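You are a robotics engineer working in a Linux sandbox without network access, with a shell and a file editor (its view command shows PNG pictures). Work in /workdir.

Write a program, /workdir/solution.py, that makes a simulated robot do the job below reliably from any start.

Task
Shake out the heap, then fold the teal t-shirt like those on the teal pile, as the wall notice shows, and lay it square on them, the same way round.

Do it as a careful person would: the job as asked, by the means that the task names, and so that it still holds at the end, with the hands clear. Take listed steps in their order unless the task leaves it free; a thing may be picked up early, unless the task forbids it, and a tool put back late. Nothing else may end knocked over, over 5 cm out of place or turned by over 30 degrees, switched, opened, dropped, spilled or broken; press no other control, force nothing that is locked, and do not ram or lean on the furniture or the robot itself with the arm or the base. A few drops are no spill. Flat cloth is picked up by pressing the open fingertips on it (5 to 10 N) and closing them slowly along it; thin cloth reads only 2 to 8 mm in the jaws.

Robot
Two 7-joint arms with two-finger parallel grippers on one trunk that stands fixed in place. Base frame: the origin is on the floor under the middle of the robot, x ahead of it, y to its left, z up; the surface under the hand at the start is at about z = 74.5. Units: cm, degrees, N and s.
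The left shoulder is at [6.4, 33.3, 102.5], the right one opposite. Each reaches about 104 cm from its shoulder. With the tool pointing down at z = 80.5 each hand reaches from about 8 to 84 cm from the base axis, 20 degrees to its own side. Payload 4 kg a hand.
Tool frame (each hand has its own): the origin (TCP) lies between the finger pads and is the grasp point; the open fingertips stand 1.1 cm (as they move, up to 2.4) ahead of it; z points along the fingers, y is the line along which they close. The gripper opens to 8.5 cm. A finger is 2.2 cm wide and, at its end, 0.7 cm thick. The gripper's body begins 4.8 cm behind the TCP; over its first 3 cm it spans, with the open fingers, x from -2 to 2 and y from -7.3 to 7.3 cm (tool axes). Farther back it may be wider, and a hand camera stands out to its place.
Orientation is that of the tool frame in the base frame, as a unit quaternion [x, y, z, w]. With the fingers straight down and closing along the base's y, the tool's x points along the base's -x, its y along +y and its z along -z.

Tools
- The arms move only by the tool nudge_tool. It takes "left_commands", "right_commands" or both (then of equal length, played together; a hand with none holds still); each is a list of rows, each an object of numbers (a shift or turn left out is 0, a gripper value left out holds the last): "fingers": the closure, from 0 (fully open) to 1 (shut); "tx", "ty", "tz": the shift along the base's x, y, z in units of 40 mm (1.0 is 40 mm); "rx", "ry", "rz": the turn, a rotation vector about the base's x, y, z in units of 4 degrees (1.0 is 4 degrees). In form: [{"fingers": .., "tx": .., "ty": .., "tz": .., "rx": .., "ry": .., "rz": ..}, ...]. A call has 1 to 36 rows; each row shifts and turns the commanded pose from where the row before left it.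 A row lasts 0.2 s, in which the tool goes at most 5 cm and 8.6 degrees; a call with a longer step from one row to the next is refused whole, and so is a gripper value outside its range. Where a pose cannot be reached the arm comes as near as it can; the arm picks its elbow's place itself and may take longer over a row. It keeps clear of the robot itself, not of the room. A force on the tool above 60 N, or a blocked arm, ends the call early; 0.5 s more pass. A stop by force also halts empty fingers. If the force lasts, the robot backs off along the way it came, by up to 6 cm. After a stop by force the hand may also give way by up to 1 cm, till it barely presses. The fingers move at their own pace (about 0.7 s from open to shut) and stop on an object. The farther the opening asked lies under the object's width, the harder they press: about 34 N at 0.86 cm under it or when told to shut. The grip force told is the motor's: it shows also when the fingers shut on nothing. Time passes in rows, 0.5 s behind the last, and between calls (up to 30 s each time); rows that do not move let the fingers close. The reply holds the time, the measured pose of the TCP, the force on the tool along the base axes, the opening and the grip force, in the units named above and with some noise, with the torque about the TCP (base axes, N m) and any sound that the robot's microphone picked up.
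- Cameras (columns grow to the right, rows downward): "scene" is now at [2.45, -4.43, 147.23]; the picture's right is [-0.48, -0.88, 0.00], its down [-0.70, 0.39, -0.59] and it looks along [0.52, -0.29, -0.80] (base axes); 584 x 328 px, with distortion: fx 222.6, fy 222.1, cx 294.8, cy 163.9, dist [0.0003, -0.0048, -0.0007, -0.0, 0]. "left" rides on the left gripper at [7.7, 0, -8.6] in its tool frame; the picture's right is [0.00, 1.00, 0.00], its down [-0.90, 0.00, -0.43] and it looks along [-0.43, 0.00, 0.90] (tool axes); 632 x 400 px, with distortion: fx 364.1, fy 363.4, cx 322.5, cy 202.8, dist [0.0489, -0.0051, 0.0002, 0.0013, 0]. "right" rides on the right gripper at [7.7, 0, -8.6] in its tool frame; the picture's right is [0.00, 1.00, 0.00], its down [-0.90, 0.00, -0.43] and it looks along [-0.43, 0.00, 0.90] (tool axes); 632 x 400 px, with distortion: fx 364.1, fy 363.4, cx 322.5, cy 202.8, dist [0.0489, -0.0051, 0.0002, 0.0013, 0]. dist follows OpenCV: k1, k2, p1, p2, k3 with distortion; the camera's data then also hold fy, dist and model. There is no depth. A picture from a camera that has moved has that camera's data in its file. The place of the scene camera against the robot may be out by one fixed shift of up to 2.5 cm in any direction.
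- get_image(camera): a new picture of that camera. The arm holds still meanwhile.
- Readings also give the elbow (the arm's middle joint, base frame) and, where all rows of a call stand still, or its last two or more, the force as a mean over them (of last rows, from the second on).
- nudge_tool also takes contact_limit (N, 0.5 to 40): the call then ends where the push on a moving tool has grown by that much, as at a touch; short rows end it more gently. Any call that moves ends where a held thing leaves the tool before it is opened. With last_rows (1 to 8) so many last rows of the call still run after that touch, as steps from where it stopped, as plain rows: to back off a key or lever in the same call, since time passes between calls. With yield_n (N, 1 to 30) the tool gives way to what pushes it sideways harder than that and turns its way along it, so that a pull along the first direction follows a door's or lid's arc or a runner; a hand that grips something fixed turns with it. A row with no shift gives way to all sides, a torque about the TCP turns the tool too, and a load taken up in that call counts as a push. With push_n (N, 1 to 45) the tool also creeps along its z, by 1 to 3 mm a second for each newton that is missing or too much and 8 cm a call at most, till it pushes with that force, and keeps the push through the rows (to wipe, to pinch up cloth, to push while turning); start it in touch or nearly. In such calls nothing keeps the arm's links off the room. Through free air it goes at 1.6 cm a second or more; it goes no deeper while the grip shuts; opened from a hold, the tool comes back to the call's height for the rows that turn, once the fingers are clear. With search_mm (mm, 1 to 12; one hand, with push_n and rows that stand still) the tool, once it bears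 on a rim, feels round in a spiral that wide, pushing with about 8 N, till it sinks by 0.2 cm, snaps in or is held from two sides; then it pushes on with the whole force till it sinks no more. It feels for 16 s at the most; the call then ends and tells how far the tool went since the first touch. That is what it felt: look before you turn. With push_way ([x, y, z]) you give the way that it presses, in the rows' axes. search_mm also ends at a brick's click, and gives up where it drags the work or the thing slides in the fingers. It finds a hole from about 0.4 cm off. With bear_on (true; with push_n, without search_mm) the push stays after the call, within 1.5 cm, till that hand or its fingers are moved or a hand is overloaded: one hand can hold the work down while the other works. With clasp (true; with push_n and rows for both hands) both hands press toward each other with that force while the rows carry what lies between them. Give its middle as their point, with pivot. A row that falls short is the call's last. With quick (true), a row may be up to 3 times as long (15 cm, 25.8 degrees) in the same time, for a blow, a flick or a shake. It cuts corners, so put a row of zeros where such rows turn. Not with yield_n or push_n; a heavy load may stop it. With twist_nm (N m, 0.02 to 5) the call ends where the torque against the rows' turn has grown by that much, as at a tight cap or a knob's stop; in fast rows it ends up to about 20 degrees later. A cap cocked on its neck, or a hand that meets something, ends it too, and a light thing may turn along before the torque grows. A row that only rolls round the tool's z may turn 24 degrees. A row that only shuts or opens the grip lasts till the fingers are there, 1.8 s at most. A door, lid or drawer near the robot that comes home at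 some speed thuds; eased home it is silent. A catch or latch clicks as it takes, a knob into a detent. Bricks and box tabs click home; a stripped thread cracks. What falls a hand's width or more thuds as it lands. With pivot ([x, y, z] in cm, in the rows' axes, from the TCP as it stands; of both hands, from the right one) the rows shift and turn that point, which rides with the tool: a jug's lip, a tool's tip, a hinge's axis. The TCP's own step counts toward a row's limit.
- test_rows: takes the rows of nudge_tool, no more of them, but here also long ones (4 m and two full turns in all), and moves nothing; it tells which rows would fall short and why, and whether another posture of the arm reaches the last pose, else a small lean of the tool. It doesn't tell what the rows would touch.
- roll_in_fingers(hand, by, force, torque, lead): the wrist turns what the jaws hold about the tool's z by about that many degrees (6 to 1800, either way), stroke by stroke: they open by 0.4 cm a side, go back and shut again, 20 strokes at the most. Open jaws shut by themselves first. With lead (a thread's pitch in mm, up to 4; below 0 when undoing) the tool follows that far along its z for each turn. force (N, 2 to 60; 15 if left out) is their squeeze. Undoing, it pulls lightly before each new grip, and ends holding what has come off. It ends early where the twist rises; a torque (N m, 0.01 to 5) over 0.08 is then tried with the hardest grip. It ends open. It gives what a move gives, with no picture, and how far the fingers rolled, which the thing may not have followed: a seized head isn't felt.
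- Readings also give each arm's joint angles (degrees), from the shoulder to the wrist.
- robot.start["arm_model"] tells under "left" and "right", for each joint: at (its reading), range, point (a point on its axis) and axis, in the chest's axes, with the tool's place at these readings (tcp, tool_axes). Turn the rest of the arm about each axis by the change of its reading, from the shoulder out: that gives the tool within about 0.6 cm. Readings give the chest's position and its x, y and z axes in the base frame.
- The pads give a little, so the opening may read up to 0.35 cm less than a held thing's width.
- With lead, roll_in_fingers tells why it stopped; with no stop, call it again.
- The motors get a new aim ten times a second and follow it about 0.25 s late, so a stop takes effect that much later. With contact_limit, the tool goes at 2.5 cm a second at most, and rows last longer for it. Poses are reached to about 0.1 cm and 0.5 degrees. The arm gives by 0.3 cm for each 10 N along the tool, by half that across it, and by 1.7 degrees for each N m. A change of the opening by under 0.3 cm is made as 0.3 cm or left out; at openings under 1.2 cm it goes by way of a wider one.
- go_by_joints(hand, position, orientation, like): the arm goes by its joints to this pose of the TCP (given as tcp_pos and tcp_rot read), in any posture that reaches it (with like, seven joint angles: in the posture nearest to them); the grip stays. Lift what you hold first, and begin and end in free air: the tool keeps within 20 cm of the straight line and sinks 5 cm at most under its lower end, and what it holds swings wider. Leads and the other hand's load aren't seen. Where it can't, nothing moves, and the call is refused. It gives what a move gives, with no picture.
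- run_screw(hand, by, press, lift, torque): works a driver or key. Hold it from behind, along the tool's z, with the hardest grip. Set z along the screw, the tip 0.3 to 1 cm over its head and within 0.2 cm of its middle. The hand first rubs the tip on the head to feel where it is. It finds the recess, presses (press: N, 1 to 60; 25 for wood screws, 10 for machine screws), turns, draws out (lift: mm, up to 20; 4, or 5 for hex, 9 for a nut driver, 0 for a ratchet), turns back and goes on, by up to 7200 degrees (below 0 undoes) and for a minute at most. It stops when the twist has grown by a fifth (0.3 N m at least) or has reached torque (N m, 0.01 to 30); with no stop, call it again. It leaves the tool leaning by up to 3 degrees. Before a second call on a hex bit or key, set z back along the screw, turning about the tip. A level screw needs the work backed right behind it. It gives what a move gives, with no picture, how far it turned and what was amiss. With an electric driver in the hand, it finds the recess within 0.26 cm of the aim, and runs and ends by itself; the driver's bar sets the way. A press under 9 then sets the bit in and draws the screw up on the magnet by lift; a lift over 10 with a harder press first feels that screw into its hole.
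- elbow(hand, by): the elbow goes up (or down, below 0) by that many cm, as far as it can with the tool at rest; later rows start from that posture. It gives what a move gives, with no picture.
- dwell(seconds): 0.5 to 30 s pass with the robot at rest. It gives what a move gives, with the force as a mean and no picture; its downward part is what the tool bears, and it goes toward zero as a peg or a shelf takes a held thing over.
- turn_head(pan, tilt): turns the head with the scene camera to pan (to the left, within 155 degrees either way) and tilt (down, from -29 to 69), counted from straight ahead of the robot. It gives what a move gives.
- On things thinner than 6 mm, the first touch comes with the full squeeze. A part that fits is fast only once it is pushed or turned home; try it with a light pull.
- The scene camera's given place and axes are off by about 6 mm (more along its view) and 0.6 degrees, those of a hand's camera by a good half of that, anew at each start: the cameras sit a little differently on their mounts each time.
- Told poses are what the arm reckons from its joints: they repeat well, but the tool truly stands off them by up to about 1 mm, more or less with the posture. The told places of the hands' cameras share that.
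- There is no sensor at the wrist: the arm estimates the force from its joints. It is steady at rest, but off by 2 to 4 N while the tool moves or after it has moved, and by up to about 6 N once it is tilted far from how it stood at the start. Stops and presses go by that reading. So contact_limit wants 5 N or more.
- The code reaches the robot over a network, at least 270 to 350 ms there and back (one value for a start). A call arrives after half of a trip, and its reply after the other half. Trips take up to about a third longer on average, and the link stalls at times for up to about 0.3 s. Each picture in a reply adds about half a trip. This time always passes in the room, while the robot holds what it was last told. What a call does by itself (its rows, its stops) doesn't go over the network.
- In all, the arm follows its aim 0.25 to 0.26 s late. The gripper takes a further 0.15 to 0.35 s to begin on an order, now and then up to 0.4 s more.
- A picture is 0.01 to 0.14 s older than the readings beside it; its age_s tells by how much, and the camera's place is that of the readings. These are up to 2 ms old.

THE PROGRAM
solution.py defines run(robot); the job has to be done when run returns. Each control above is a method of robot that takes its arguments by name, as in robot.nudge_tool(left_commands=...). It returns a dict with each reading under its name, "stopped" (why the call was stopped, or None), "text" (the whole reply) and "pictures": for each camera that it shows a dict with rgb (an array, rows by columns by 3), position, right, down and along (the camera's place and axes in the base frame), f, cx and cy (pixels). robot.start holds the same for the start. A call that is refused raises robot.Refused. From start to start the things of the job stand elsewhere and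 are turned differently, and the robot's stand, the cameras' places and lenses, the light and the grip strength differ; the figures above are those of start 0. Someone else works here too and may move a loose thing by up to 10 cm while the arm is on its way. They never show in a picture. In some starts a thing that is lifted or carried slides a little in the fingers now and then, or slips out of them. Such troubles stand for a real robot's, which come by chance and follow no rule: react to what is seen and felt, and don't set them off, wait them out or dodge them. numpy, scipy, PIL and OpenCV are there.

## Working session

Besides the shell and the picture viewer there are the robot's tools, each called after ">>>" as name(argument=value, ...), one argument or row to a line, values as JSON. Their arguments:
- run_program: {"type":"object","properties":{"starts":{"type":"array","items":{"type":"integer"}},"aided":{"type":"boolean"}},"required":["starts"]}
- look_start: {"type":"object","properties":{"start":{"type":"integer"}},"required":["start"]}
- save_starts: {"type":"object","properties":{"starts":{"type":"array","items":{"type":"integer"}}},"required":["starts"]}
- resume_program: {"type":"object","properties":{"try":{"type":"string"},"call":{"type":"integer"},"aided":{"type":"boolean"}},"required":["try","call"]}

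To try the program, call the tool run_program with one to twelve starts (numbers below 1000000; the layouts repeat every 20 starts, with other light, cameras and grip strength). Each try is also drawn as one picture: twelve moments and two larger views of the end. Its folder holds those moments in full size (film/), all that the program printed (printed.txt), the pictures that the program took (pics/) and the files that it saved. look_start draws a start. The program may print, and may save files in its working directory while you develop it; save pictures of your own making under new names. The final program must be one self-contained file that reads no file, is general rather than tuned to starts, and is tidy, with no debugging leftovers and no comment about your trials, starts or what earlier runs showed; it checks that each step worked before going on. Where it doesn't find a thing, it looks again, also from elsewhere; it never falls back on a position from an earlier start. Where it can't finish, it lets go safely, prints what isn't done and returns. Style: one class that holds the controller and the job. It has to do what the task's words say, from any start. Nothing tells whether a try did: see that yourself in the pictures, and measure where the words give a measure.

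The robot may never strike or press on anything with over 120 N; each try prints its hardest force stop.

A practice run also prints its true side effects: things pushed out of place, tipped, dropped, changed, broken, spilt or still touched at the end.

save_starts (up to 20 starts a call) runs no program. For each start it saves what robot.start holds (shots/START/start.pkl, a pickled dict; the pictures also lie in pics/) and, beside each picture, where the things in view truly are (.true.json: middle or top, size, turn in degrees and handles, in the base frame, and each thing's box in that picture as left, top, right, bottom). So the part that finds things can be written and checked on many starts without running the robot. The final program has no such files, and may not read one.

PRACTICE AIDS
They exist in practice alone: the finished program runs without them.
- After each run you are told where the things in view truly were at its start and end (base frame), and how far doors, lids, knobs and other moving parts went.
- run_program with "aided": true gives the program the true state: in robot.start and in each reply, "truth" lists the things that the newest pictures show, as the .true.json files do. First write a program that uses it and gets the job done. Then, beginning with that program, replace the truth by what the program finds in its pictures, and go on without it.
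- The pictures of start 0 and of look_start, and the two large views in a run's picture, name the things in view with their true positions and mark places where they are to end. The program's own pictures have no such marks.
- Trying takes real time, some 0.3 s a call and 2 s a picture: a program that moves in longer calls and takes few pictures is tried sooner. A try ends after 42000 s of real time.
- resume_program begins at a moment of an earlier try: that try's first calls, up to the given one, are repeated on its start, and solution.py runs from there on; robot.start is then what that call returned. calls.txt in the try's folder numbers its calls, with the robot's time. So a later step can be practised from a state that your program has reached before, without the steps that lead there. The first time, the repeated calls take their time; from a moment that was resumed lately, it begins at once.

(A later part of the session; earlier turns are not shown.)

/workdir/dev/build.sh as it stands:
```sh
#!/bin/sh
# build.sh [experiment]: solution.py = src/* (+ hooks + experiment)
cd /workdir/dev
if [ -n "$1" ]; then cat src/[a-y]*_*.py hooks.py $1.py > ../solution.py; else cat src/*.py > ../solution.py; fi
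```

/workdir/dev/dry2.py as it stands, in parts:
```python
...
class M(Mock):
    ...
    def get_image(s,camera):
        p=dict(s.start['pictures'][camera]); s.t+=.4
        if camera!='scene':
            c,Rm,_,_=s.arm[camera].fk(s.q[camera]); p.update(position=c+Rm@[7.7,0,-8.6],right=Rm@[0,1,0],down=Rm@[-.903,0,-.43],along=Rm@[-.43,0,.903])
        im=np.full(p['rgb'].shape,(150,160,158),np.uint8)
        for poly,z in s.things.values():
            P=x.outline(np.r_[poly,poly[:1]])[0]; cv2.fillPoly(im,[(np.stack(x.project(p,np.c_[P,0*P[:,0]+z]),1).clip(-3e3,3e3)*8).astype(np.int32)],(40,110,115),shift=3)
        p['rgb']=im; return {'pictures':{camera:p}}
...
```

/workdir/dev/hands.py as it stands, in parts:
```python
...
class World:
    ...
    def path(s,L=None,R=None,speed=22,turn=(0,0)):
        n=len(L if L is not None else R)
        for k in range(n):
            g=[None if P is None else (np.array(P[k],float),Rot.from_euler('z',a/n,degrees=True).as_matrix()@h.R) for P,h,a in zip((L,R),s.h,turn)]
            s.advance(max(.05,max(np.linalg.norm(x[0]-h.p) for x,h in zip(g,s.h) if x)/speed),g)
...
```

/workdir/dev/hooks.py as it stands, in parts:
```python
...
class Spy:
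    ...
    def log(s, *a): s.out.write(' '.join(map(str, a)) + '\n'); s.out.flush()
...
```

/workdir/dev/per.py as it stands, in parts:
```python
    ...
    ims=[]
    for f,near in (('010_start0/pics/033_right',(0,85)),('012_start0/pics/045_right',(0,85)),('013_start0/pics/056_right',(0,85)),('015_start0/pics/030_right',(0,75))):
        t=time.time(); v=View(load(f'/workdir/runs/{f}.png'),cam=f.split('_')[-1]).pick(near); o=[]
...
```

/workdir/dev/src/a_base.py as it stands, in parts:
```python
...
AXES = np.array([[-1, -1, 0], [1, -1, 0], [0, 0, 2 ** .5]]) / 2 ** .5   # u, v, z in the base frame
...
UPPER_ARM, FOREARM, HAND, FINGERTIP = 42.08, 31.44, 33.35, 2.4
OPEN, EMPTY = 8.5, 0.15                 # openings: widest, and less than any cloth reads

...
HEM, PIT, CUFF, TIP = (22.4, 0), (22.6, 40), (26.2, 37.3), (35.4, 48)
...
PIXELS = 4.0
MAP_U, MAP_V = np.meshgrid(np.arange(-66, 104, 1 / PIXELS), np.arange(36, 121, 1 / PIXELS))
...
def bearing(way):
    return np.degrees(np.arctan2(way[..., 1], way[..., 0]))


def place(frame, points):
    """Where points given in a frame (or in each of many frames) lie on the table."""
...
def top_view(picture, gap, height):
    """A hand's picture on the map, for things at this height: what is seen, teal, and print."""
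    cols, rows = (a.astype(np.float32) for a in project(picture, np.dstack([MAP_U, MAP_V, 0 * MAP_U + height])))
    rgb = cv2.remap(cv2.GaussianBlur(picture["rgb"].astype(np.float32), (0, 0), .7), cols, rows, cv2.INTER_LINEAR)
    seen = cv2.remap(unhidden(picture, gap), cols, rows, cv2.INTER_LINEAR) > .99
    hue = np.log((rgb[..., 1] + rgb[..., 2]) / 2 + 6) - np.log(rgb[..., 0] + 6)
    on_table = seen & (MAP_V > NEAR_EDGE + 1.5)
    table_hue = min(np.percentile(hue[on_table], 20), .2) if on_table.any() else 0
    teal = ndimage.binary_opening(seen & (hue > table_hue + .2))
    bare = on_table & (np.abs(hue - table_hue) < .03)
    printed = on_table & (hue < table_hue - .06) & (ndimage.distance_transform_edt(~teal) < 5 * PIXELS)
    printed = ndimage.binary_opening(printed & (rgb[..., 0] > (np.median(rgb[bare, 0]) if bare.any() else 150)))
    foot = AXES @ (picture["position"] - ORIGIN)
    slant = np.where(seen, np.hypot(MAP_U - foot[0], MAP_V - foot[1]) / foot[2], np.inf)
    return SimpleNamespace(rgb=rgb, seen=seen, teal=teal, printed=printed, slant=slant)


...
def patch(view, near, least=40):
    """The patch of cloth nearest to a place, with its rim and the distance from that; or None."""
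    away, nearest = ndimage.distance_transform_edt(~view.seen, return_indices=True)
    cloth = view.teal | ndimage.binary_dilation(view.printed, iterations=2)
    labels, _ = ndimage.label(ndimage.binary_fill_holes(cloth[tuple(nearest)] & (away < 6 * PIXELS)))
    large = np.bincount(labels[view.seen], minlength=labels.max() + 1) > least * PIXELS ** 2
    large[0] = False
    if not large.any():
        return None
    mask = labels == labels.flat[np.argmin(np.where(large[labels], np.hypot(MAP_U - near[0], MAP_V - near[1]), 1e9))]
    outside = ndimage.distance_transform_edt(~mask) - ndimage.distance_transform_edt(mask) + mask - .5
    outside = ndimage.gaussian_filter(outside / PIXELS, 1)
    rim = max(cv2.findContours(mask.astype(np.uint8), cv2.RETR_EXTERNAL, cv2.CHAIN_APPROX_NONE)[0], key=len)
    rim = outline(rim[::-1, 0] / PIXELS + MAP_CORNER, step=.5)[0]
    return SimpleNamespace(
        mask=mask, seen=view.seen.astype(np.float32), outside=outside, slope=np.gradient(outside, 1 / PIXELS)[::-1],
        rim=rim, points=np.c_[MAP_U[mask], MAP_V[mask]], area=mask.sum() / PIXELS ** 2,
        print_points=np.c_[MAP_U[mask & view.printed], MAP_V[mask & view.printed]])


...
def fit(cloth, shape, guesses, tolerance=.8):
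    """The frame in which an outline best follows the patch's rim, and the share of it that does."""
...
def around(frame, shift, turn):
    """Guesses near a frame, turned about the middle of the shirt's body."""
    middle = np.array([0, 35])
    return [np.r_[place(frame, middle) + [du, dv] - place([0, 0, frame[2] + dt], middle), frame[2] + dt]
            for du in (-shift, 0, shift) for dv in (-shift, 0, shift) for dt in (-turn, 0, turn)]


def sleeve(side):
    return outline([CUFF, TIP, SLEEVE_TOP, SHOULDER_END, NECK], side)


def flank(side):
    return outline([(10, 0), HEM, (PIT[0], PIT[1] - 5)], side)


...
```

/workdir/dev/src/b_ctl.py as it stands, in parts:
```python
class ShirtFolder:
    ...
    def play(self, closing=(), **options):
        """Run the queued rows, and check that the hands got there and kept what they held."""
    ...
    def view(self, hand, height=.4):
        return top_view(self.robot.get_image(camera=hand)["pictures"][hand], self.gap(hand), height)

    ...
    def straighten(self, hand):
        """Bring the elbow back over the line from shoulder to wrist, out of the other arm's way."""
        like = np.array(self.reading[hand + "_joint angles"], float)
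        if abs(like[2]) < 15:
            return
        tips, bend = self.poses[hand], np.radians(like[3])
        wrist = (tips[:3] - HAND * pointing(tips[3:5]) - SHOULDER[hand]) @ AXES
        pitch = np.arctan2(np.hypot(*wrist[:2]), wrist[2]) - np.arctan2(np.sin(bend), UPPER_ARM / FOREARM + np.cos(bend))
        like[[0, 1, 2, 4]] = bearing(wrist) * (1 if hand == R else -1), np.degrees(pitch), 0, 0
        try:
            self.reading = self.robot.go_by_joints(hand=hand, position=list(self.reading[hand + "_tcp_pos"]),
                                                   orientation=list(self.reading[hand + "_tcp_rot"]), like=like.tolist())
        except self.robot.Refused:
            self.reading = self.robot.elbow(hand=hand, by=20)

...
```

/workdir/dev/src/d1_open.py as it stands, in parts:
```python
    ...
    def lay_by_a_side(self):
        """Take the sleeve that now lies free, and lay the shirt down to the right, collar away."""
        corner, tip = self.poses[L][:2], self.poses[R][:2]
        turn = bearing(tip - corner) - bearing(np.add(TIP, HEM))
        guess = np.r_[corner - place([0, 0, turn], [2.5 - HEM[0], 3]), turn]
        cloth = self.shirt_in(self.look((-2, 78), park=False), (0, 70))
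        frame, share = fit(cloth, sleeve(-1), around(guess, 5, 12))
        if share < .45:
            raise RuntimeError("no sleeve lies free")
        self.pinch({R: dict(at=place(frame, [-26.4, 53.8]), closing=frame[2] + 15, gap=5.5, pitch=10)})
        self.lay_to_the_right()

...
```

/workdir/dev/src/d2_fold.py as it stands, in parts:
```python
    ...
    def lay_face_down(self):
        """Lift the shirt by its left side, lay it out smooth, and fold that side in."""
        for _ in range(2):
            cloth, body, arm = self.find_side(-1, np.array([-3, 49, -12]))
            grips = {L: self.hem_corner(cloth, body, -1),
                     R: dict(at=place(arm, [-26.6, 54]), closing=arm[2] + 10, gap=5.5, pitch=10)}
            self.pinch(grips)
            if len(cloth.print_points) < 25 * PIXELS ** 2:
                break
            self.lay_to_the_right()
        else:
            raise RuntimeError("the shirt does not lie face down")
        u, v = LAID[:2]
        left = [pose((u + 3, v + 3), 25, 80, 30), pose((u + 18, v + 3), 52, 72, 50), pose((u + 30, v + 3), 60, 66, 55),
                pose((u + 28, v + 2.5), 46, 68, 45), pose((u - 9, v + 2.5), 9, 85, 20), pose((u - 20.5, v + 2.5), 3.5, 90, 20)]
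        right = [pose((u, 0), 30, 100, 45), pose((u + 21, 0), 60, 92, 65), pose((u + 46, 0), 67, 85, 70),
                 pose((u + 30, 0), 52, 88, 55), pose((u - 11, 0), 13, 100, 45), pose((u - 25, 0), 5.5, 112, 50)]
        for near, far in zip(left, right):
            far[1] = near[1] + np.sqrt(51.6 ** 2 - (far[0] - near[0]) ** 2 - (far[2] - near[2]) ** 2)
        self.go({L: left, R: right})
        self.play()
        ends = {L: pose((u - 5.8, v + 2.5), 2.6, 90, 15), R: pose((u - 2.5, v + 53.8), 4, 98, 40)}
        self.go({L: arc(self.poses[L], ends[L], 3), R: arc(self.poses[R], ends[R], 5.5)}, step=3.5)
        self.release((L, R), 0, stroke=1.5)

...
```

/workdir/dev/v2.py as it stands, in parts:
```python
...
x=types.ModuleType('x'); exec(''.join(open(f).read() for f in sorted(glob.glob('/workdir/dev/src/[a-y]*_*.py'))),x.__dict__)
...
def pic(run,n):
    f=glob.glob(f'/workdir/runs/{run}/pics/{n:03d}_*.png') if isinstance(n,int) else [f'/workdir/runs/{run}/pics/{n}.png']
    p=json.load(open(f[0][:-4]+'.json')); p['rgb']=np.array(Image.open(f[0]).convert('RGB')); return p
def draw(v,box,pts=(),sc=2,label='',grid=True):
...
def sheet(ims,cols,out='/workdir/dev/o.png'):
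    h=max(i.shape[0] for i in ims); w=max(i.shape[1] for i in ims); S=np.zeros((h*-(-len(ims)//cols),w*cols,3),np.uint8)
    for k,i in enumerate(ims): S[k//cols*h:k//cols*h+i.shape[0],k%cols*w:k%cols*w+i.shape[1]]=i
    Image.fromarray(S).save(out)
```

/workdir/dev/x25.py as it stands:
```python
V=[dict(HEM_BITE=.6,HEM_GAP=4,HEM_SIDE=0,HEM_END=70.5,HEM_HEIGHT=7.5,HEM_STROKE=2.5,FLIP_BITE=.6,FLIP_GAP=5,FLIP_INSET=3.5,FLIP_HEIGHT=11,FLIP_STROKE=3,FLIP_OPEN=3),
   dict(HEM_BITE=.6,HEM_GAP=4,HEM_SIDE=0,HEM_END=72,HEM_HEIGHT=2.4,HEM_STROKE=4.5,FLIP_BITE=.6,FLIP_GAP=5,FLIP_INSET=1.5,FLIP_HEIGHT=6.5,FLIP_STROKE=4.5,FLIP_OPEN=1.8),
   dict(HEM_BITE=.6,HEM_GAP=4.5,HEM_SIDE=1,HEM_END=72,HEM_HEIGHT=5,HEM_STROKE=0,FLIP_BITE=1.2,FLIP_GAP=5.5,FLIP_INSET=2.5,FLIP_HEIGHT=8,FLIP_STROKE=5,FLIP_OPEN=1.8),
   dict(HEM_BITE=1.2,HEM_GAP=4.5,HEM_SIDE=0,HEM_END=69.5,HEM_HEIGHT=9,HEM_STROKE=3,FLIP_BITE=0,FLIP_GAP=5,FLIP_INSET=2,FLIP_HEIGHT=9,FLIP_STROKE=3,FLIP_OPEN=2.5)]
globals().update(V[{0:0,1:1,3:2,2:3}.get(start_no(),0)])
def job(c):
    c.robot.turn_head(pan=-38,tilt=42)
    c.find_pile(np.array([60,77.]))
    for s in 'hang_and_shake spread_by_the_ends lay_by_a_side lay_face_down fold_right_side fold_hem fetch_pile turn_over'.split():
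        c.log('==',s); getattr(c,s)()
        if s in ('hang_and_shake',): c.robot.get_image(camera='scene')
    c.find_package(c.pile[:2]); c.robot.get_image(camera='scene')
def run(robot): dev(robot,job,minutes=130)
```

View /workdir/dev/o.png

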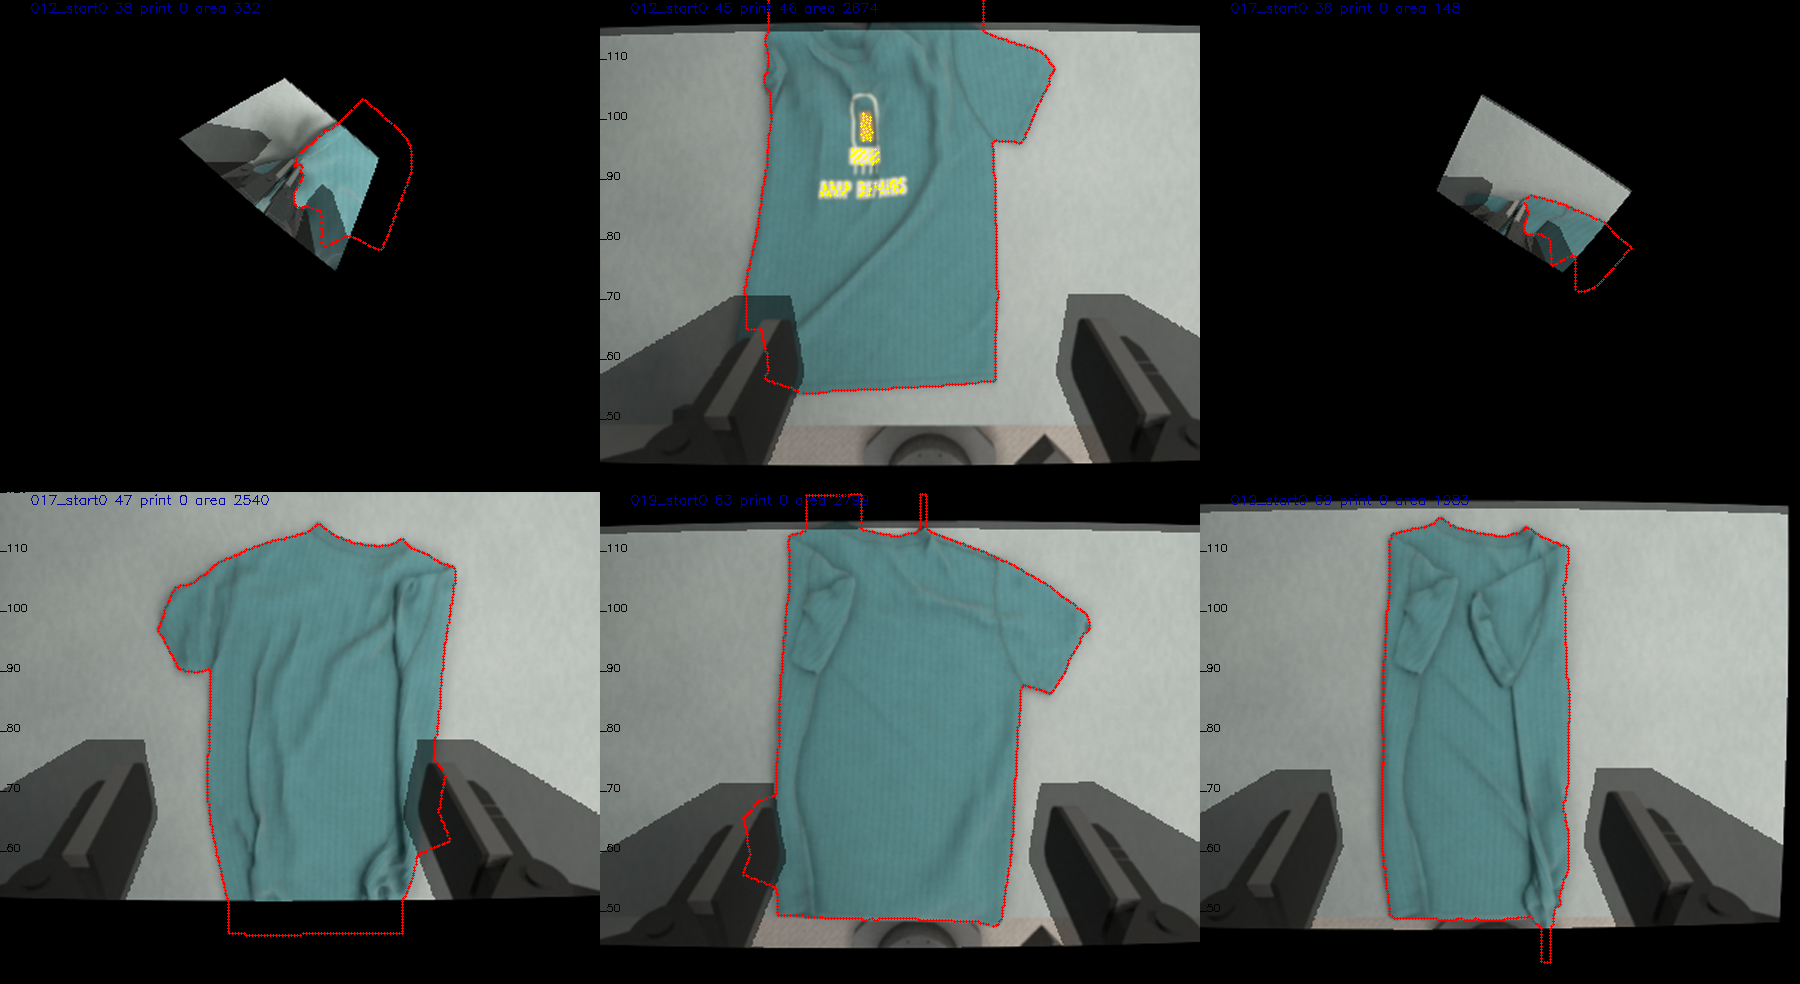

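```bash
cd /workdir/dev; python3 - <<'E'
s=open('src/b_ctl.py').read()
s=s.replace('''"""Bring the elbow back over the line from shoulder to wrist, out of the other arm's way."""''','''"""Bring the elbow high and a little outward, out of the other arm's way."""''')
s=s.replace("if abs(like[2]) < 15:","if abs(like[2] - ELBOW_ROLL) < 16:")
s=s.replace('''like[[0, 1, 2, 4]] = bearing(wrist) * (1 if hand == R else -1), np.degrees(pitch), 0, 0''','''swing = np.degrees(np.arctan2(FOREARM * np.sin(bend) * np.sin(np.radians(ELBOW_ROLL)), np.hypot(*wrist[:2])))
        like[[0, 1, 2, 4]] = bearing(wrist) * (1 if hand == R else -1) + swing, np.degrees(pitch), ELBOW_ROLL, -ELBOW_ROLL''')
open('src/b_ctl.py','w').write(s)
s=open('src/a_base.py').read()
s=s.replace('''OPEN, EMPTY =''','''ELBOW_ROLL = -18                        # the third joint's angle in the posture that the arms keep
OPEN, EMPTY =''')
i=s.index("    bare = on_table"); j=s.index("    foot = AXES")
s=s[:i]+s[j:]
s=s.replace("teal=teal, printed=printed,","teal=teal,").replace("what is seen, teal, and print.","what is seen, and what is teal.")
s=s.replace('''    cloth = view.teal | ndimage.binary_dilation(view.printed, iterations=2)
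''','').replace("binary_fill_holes(cloth[tuple(nearest)]","binary_fill_holes(view.teal[tuple(nearest)]")
s=s.replace('''        print_points=np.c_[MAP_U[mask & view.printed], MAP_V[mask & view.printed]])''','''        printed=(mask & view.seen & ~view.teal).sum() / PIXELS ** 2)''')
open('src/a_base.py','w').write(s)
s=open('src/d2_fold.py').read()
s=s.replace("if len(cloth.print_points) < 25 * PIXELS ** 2:","if cloth.printed < 20:")
open('src/d2_fold.py','w').write(s)
E
./build.sh x25; for s in 0 1 ; do python3 dry2.py $s 2>&1 | grep -E "^   !|ERROR|Trace|Error|joints" | cut -c1-220; echo; done
python3 - <<'E'
from v2 import *
for r,n,near in (('012_start0',45,(0,80)),('013_start0',56,(0,80)),('017_start0',47,(0,80)),('019_start0',63,(-10,80)),('019_start0',69,(-10,80))):
    p=pic(r,n); v=x.top_view(p,8.5,.4); c=x.patch(v,near); print(r,n,c.printed)
c=x.patch(x.top_view(pic('017_start0',47),8.5,.4),(0,80))
b,s=x.fit(c,x.flank(-1),x.around(np.array([-3,49,-12]),5,8)); print(b,s); print(x.fit(c,x.sleeve(-1),x.around(b,3,8)))
c=x.patch(x.top_view(pic('017_start0',33),8.5,.4),(0,70)); print(x.fit(c,x.sleeve(-1),x.around(np.array([-18.4,27.3,-30.5]),5,12)))
ims=[]
for r,n in (('017_start0',33),('017_start0',44)):
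    v=x.top_view(pic(r,n),8.5,.4); c=x.patch(v,(0,70)); F,s=x.fit(c,x.sleeve(-1),x.around(np.array([-18.4,27.3,-30.5]),5,12))
    ims.append(draw(v,(-55,45,38,120),[c.rim,x.place(F,x.sleeve(-1)[0])],sc=2,label=f'{F} {s:.2f}'))
sheet(ims,2)
E
cut -c1-220 ../runs/015*/log.txt ../runs/017*/log.txt
```

```text
#4[11.4] joints left like[ 26.  31. -18.  90.  18.  50.  36.] q[ 29.  32. -13.  89.   6.  45.   8.] None
#5[14.8] joints right like[-98.  30. -18.  27.  18. 102.  47.] q[-99.  31. -23.  26.   8. 101.  40.] None
#8[22.5] joints right like[-11.  17. -18.  47.  18. 103. -51.] q[-11.  17. -18.  47.  21.  99. -44.] None
   ! clear (41.0, 1.9, 2.4, 0) j6 [31. 51.] dq 26
   ! clear (13.1, 2.2, 0.2, 8) j6 [ 29. 106.] dq 10
#32[91.8] joints right like[-20.  36. -18.  24.  18.  88. -33.] q[-19.  37. -14.  24.  24.  85. -29.] None
   ! clear (13.4, 2.8, 0.8, 19) j6 [41. 63.] dq 10
   ! clear (10.6, 2.8, 0.7, 3) j6 [30. 63.] dq 9
   ! clear (12.5, 1.9, 0.3, 10) j6 [43. 82.] dq 12
   ! clear (12.5, 1.9, 0.3, 5) j6 [55. 58.] dq 2
   ! clear (12.8, 1.9, 0.3, 0) j6 [38. 81.] dq 7
#52[155.2] joints right like[  5.  20. -18.  43.  18. 102. -46.] q[  6.  21. -14.  42.  24. 104. -55.] None
#59[174.2] joints right like[-105.   30.  -18.   29.   18.  100.   58.] q[-106.   32.  -24.   27.    6.   96.   45.] None
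#69[204.4] joints right like[ 13.  28. -18.  31.  18. 111. -63.] q[ 13.  28. -13.  32.  29. 106. -57.] None
   ! clear (13.1, 2.2, 0.2, 2) j6 [39. 95.] dq 11
#75[224.0] joints right like[-40.  -8. -18.  74.  18.  95.   1.] q[-41.  -8. -18.  74.   4.  92. -21.] None

#4[11.4] joints left like[ 26.  31. -18.  90.  18.  48.  30.] q[ 28.  32. -14.  89.   7.  45.   7.] None
#5[14.8] joints right like[-99.  29. -18.  29.  18. 105.  54.] q[-99.  31. -22.  27.   8. 101.  40.] None
#8[22.5] joints right like[-11.  17. -18.  47.  18. 103. -51.] q[-11.  18. -18.  47.  21.  99. -44.] None
   ! clear (41.0, 1.9, 2.4, 0) j6 [30. 48.] dq 26
#25[68.3] joints right like[-24.  12. -18.  53.  18.  94. -30.] q[-25.  13. -18.  53.  15.  95. -33.] None
   ! clear (13.0, 2.2, 0.2, 8) j6 [ 29. 106.] dq 9
#33[95.0] joints right like[-20.  36. -18.  24.  18.  88. -33.] q[-19.  37. -14.  24.  24.  85. -29.] None
   ! clear (13.4, 2.8, 0.8, 19) j6 [41. 63.] dq 10
   ! clear (10.6, 2.8, 0.7, 3) j6 [30. 63.] dq 9
   ! clear (12.5, 1.9, 0.3, 10) j6 [43. 83.] dq 12
   ! clear (12.5, 1.9, 0.3, 5) j6 [55. 58.] dq 2
   ! clear (12.9, 1.9, 0.3, 0) j6 [39. 81.] dq 7
#53[158.8] joints right like[  5.  20. -18.  43.  18. 102. -46.] q[  6.  21. -14.  42.  24. 104. -55.] None
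#60[177.8] joints right like[-105.   30.  -18.   29.   18.  100.   58.] q[-106.   32.  -24.   27.    6.   96.   45.] None
#70[208.0] joints right like[ 13.  28. -18.  31.  18. 111. -63.] q[ 13.  28. -13.  32.  29. 106. -57.] None
   ! clear (13.2, 2.2, 0.1, 21) j6 [35. 67.] dq 15
   ! clear (10.2, 2.1, 0.1, 2) j6 [38. 95.] dq 13
#76[228.2] joints right like[-40.  -8. -18.  74.  18.  95.   2.] q[-42.  -8. -18.  74.   4.  92. -21.] None

012_start0 45 101.125
013_start0 56 0.0
017_start0 47 0.0
019_start0 63 0.0
019_start0 69 0.0
[ 4.2 51.   4.9] 0.8003409067699132
(array([-1.3, 47.3, -6.9]), np.float64(0.8340384603166123))
(array([-24.3,  31.3, -55.4]), np.float64(0.5788495615426602))
[62.4|0] start 12:02:01 L[-17.8  72.2  80. ] F[0 1 1] g0.55 q64,77,39,40,-52,26,15 R[41.8 72.1 80. ] F[ 1 -1  0] g0.79 q-66,42,11,94,-10,44,9
[66.3|128] lift(14) L[-36.   76.9 126. ] F[1 2 2] g0.60 q47,55,29,32,-59,15,36 R[ 31.9  90.  128. ] F[-8  1 -1] g0.84 q-97,19,-26,80,-62,51,83
   truth [[-36.2, 77.6, 125.6], [-3.4, 85.1, 99.2], [29.8, 90.7, 124.8], [-8.1, 85.5, 84.8]] neck [ 22.9  92.6 104.2] open 0.12 top 131.1
[70.4|256] lay(13) L[-35.9  46.   80. ] F[2 0 1] g0.65 q56,58,40,71,-42,55,26 R[32.  53.8 80. ] F[-2  0  0] g0.84 q-69,26,3,134,-2,21,3
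[75.7|371] look(15) L[-36.   46.1  80. ] F[0 0 0] g0.55 q56,58,40,70,-42,55,26 R[  0.3  74.1 130. ] F[-2  0  1] g8.52 q-28,16,-20,47,20,97,-30
   truth [[-36.1, 45.9, 79.2], [-5.2, 72.4, 74.6], [34.2, 54.8, 76.0], [-9.4, 85.5, 74.6]] neck [23.8 73.3 74.7] open 0.52 top 80.9
[75.7|0] start 12:51:05 L[-36.1  46.5   3.1] F[0 0 0] g0.55 q56,58,40,70,-42,55,26 R[ 0.3 75.1 53.3] F[-2  0  1] g8.52 q-28,16,-20,47,20,97,-30
[-2.6 85.1] [-2.2 85.6  0.6 57.2 35.   0. ]
[79.2|76] down(13) L[-36.1  46.5   3.1] F[0 1 0] g0.55 q56,58,40,70,-42,55,26 R[-2.3 85.7  0.7] F[-3 -1  9] g4.56 q-5,54,4,90,54,37,-115
   truth [[-36.1, 45.9, 4.7], [-5.2, 72.4, 0.1], [34.2, 54.8, 1.5], [-9.4, 85.5, 0.1]] neck [23.8 73.3  0.2] open 0.52 top 6.4
[82.0|138] pinch(6) L[-36.1  46.5   3.1] F[1 0 0] g0.55 q56,58,40,70,-42,55,26 R[-2.1 85.4  3.1] F[-2 -1  0] g0.29 q-6,50,3,90,52,39,-111
   truth [[-36.1, 45.9, 4.7], [-5.4, 72.5, 0.1], [34.2, 54.8, 1.5], [-7.6, 85.6, 0.1]] neck [23.3 73.4  0.2] open 0.51 top 6.4
[87.7|274] lift(17) L[-33.1  53.   57.9] F[-2  2  1] g0.53 q55,24,40,50,-41,61,29 R[-34.2 103.   63. ] F[-4  1 -1] g0.29 q-8,46,-17,27,52,30,-38
   truth [[-33.4, 51.6, 58.6], [-34.1, 50.1, 15.4], [-28.2, 100.8, 0.8], [-36.8, 104.6, 57.7]] neck [-35.  111.2  35.3] open 0.13 top 64.4
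[16.2 51.7] [30.3 99.8]
[93.2|467] lay(19) L[16.3 51.7  2. ] F[0 2 1] g0.53 q91,69,34,50,-36,39,4 R[30.5 99.8  2.2] F[-1  0  0] g0.29 q-64,59,-23,69,34,36,-24
   truth [[15.8, 50.8, 3.4], [-15.9, 50.0, 0.2], [-24.8, 100.1, 0.1], [24.5, 100.8, 1.9]] neck [  5.2 111.2   0.2] open 0.78 top 4.7
   truth [[15.8, 50.8, 3.4], [-15.9, 50.0, 0.2], [-24.8, 100.1, 0.1], [24.5, 100.8, 1.9]] neck [  5.2 111.2   0.2] open 0.78 top 4.7
   truth [[15.8, 50.8, 3.5], [-15.9, 50.0, 0.2], [-24.8, 100.1, 0.1], [24.5, 100.8, 1.9]] neck [  5.2 111.2   0.2] open 0.78 top 4.7
[101.2|666] fold(25) L[-28.1  42.   20.2] F[ 1  0 -1] g3.52 q64,36,37,78,-30,60,32 R[-8.1 79.9 55. ] F[-2  1  2] g8.47 q-16,29,-26,26,36,103,-34
   truth [[4.8, 52.8, 3.1], [-15.9, 50.0, 0.2], [-24.8, 100.1, 0.1], [17.3, 103.0, 1.0]] neck [  4.6 111.8   0.2] open 0.69 top 4.6
   truth [[4.8, 52.8, 3.1], [-15.9, 50.0, 0.2], [-24.8, 100.1, 0.1], [17.3, 103.0, 1.0]] neck [  4.6 111.8   0.2] open 0.69 top 4.6
```

View /workdir/dev/o.png

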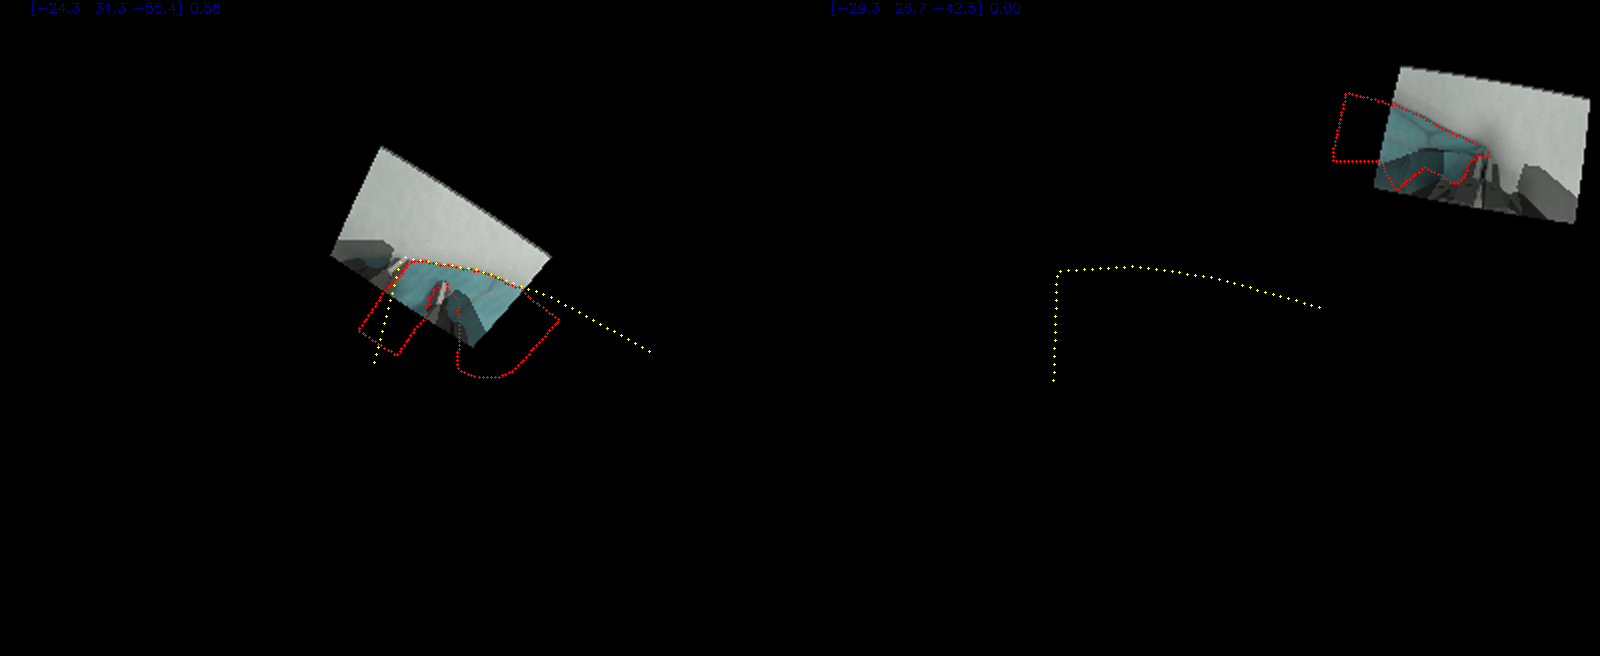

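```bash
cd /workdir/dev; ls ../runs/015*/pics ../runs/010*/pics | grep png | tr '\n' ' '; python3 - <<'E'
from v2 import *
ims=[]
f=sorted(glob.glob('/workdir/runs/015_start0/pics/*right.png'))[-1]
v=x.top_view(pic('015_start0',os.path.basename(f)[:-4]),8.5,.4); c=x.patch(v,(0,70))
corner,tip=np.array([-36,46.5]),np.array([32,53.8]); turn=x.bearing(tip-corner)-x.bearing(np.add(x.TIP,x.HEM)); g=np.r_[corner-x.place([0,0,turn],[2.5-x.HEM[0],3]),turn]
F,s=x.fit(c,x.sleeve(-1),x.around(g,5,12))
ims.append(draw(v,(-55,45,38,120),[c.rim,x.place(F,x.sleeve(-1)[0]),x.place(F,[-26.4,53.8]),x.place(g,x.sleeve(-1)[0])],sc=2,label=f'{F} {s:.2f}'))
v=x.top_view(pic('017_start0',47),8.5,.4); c=x.patch(v,(0,80))
b,s=x.fit(c,x.flank(-1),x.around(np.array([-3,49,-12]),5,8)); a,s2=x.fit(c,x.sleeve(-1),x.around(b,3,8))
ims.append(draw(v,(-55,45,38,120),[c.rim,x.place(a,x.sleeve(-1)[0]),x.place(a,[-26.6,54]),x.place(b,x.flank(-1)[0])],sc=2,label=f'{b} {a} {s:.2f}'))
sheet(ims,2)
E
```

```text
022_left.png 025_left.png 028_scene.png 033_right.png 034_scene.png 024_left.png 026_scene.png 030_right.png 
```

View /workdir/dev/o.png

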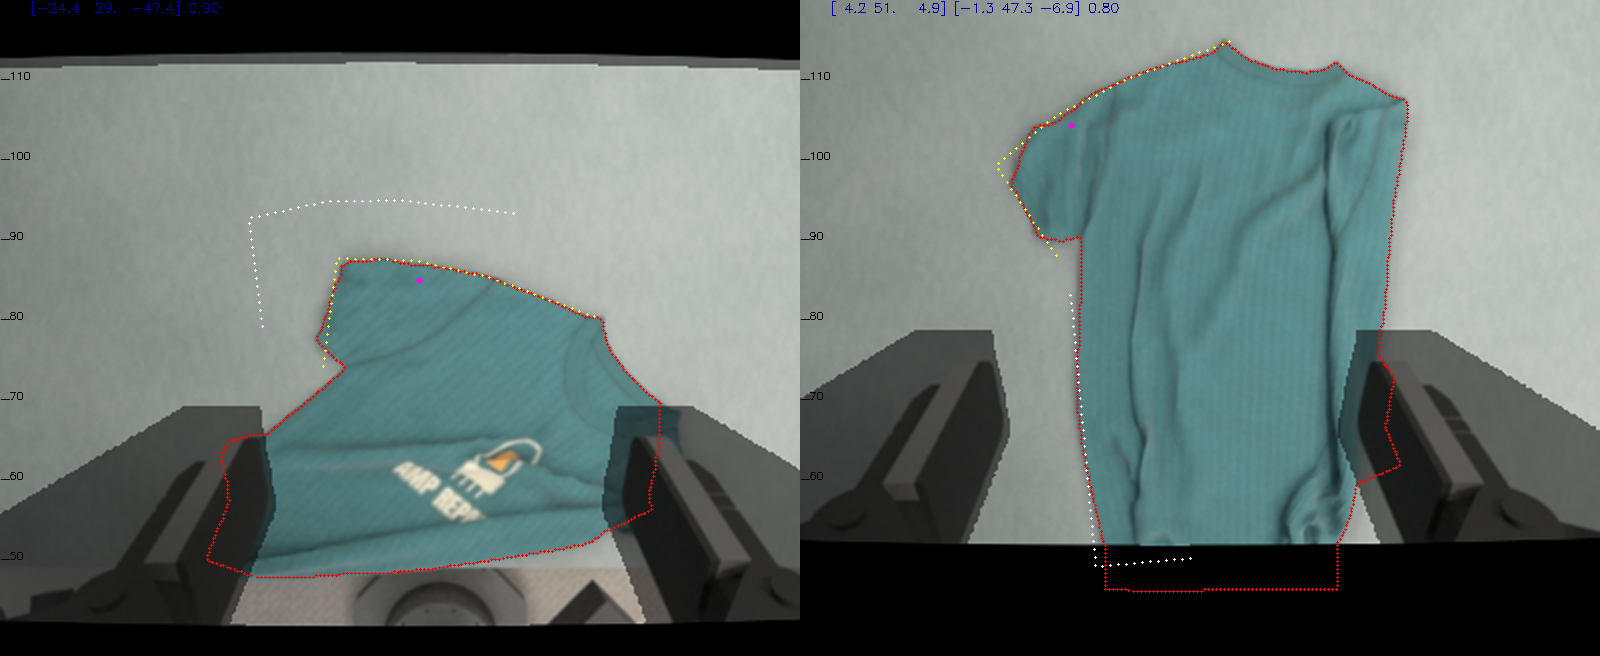

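```bash
cd /workdir/dev; python3 - <<'E'
s=open('src/d1_open.py').read()
s=s.replace("turn = bearing(tip - corner) - bearing(np.add(TIP, HEM))","turn = bearing(tip - corner) - bearing(np.add(TIP, HEM)) - 12")
open('src/d1_open.py','w').write(s)
s=open('x25.py').read()
s=s.replace('''def job(c):
''','''def peek(c):
    pinch,release=c.pinch,c.release
    def p(grips,**k):
        pinch(grips,**k)
        if c.step in ('fold_hem','turn_over'): c.robot.get_image(camera=L); c.robot.get_image(camera=R)
    def r(*a,**k):
        if c.step in ('fold_hem','turn_over'): c.play(); c.robot.get_image(camera=L); c.robot.get_image(camera=R)
        release(*a,**k)
    c.pinch,c.release=p,r
def job(c):
    peek(c)
''').replace("c.log('==',s);","c.log('==',s); c.step=s;")
open('x25.py','w').write(s)
E
./build.sh x25; python3 dry2.py 3 2>&1 | tail -4 | cut -c1-200
```

```text
#82 pic right
#83[226.0] joints right like[-40.  -8. -18.  74.  18.  95.   1.] q[-41.  -8. -18.  74.   4.  92. -21.] None
   box find_package [ 7.4 67.4 -2.5] [29.76, 38.83]
#84 pic scene
```

>>> run_program(
  starts=[0,1,3,2],
  aided=true,
)

```text
start 0: the program ran to its end; ended at 73 s after 24 calls; force stops 0; side effects: shop tee is still touched; picture: runs/025_start0/film.png
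truly, at the start (base frame, cm): teal t-shirt middle [60.8, -42.1, 78.9], its own corners (two of the hem, then the upper outer ends) [[53.6, -36.0, 74.9], [62.9, -41.5, 74.7], [46.3, -45.3, 75.7], [60.2, -33.0, 74.6]], the middle of its top edge [66.3, -52.1, 75.0], 12% lying open
truly, at the end (base frame, cm): teal t-shirt middle [53.6, -6.9, 40.9], its own corners (two of the hem, then the upper outer ends) [[49.3, 0.6, 80.1], [54.4, -0.9, 40.0], [52.2, -7.3, 7.7], [58.0, -7.8, 30.4]], the middle of its top edge [55.4, -9.2, 15.8], 7% lying open

start 1: the program ran to its end; ended at 70 s after 23 calls; force stops 0; side effects: shop tee is still touched; picture: runs/025_start1/film.png
truly, at the start (base frame, cm): teal t-shirt middle [58.8, -46.5, 78.9], its own corners (two of the hem, then the upper outer ends) [[66.0, -52.5, 74.9], [56.7, -47.0, 74.7], [73.4, -43.2, 75.7], [59.5, -55.5, 74.6]], the middle of its top edge [53.3, -36.5, 75.0], 12% lying open
truly, at the end (base frame, cm): teal t-shirt middle [49.5, -1.8, 42.2], its own corners (two of the hem, then the upper outer ends) [[55.1, -4.8, 78.7], [54.1, 1.1, 41.1], [42.6, -5.1, 8.4], [51.5, -9.3, 32.5]], the middle of its top edge [54.3, 0.1, 18.0], 6% lying open

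start 3: the program ran to its end; ended at 73 s after 25 calls; force stops 0; side effects: shop tee is still touched; picture: runs/025_start3/film.png
truly, at the start (base frame, cm): teal t-shirt middle [60.8, -42.1, 78.9], its own corners (two of the hem, then the upper outer ends) [[53.6, -36.0, 74.9], [62.9, -41.5, 74.7], [46.3, -45.3, 75.7], [60.2, -33.0, 74.6]], the middle of its top edge [66.3, -52.1, 75.0], 12% lying open
truly, at the end (base frame, cm): teal t-shirt middle [54.8, -3.8, 40.7], its own corners (two of the hem, then the upper outer ends) [[52.0, -0.3, 81.8], [51.5, 3.9, 40.9], [54.0, -2.5, 6.2], [56.1, -7.7, 31.7]], the middle of its top edge [57.8, -1.2, 17.1], 7% lying open

start 2: the program ran to its end; ended at 73 s after 24 calls; force stops 0; side effects: shop tee is still touched; picture: runs/025_start2/film.png
truly, at the start (base frame, cm): teal t-shirt middle [58.8, -46.5, 78.9], its own corners (two of the hem, then the upper outer ends) [[66.0, -52.5, 74.9], [56.7, -47.0, 74.7], [73.4, -43.2, 75.7], [59.5, -55.5, 74.6]], the middle of its top edge [53.3, -36.5, 75.0], 12% lying open
truly, at the end (base frame, cm): teal t-shirt middle [48.9, -4.0, 37.0], its own corners (two of the hem, then the upper outer ends) [[53.3, -4.9, 80.9], [52.4, -3.6, 38.4], [49.8, -5.8, 3.7], [44.3, -1.6, 27.9]], the middle of its top edge [48.8, -14.6, 13.9], 8% lying open
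```

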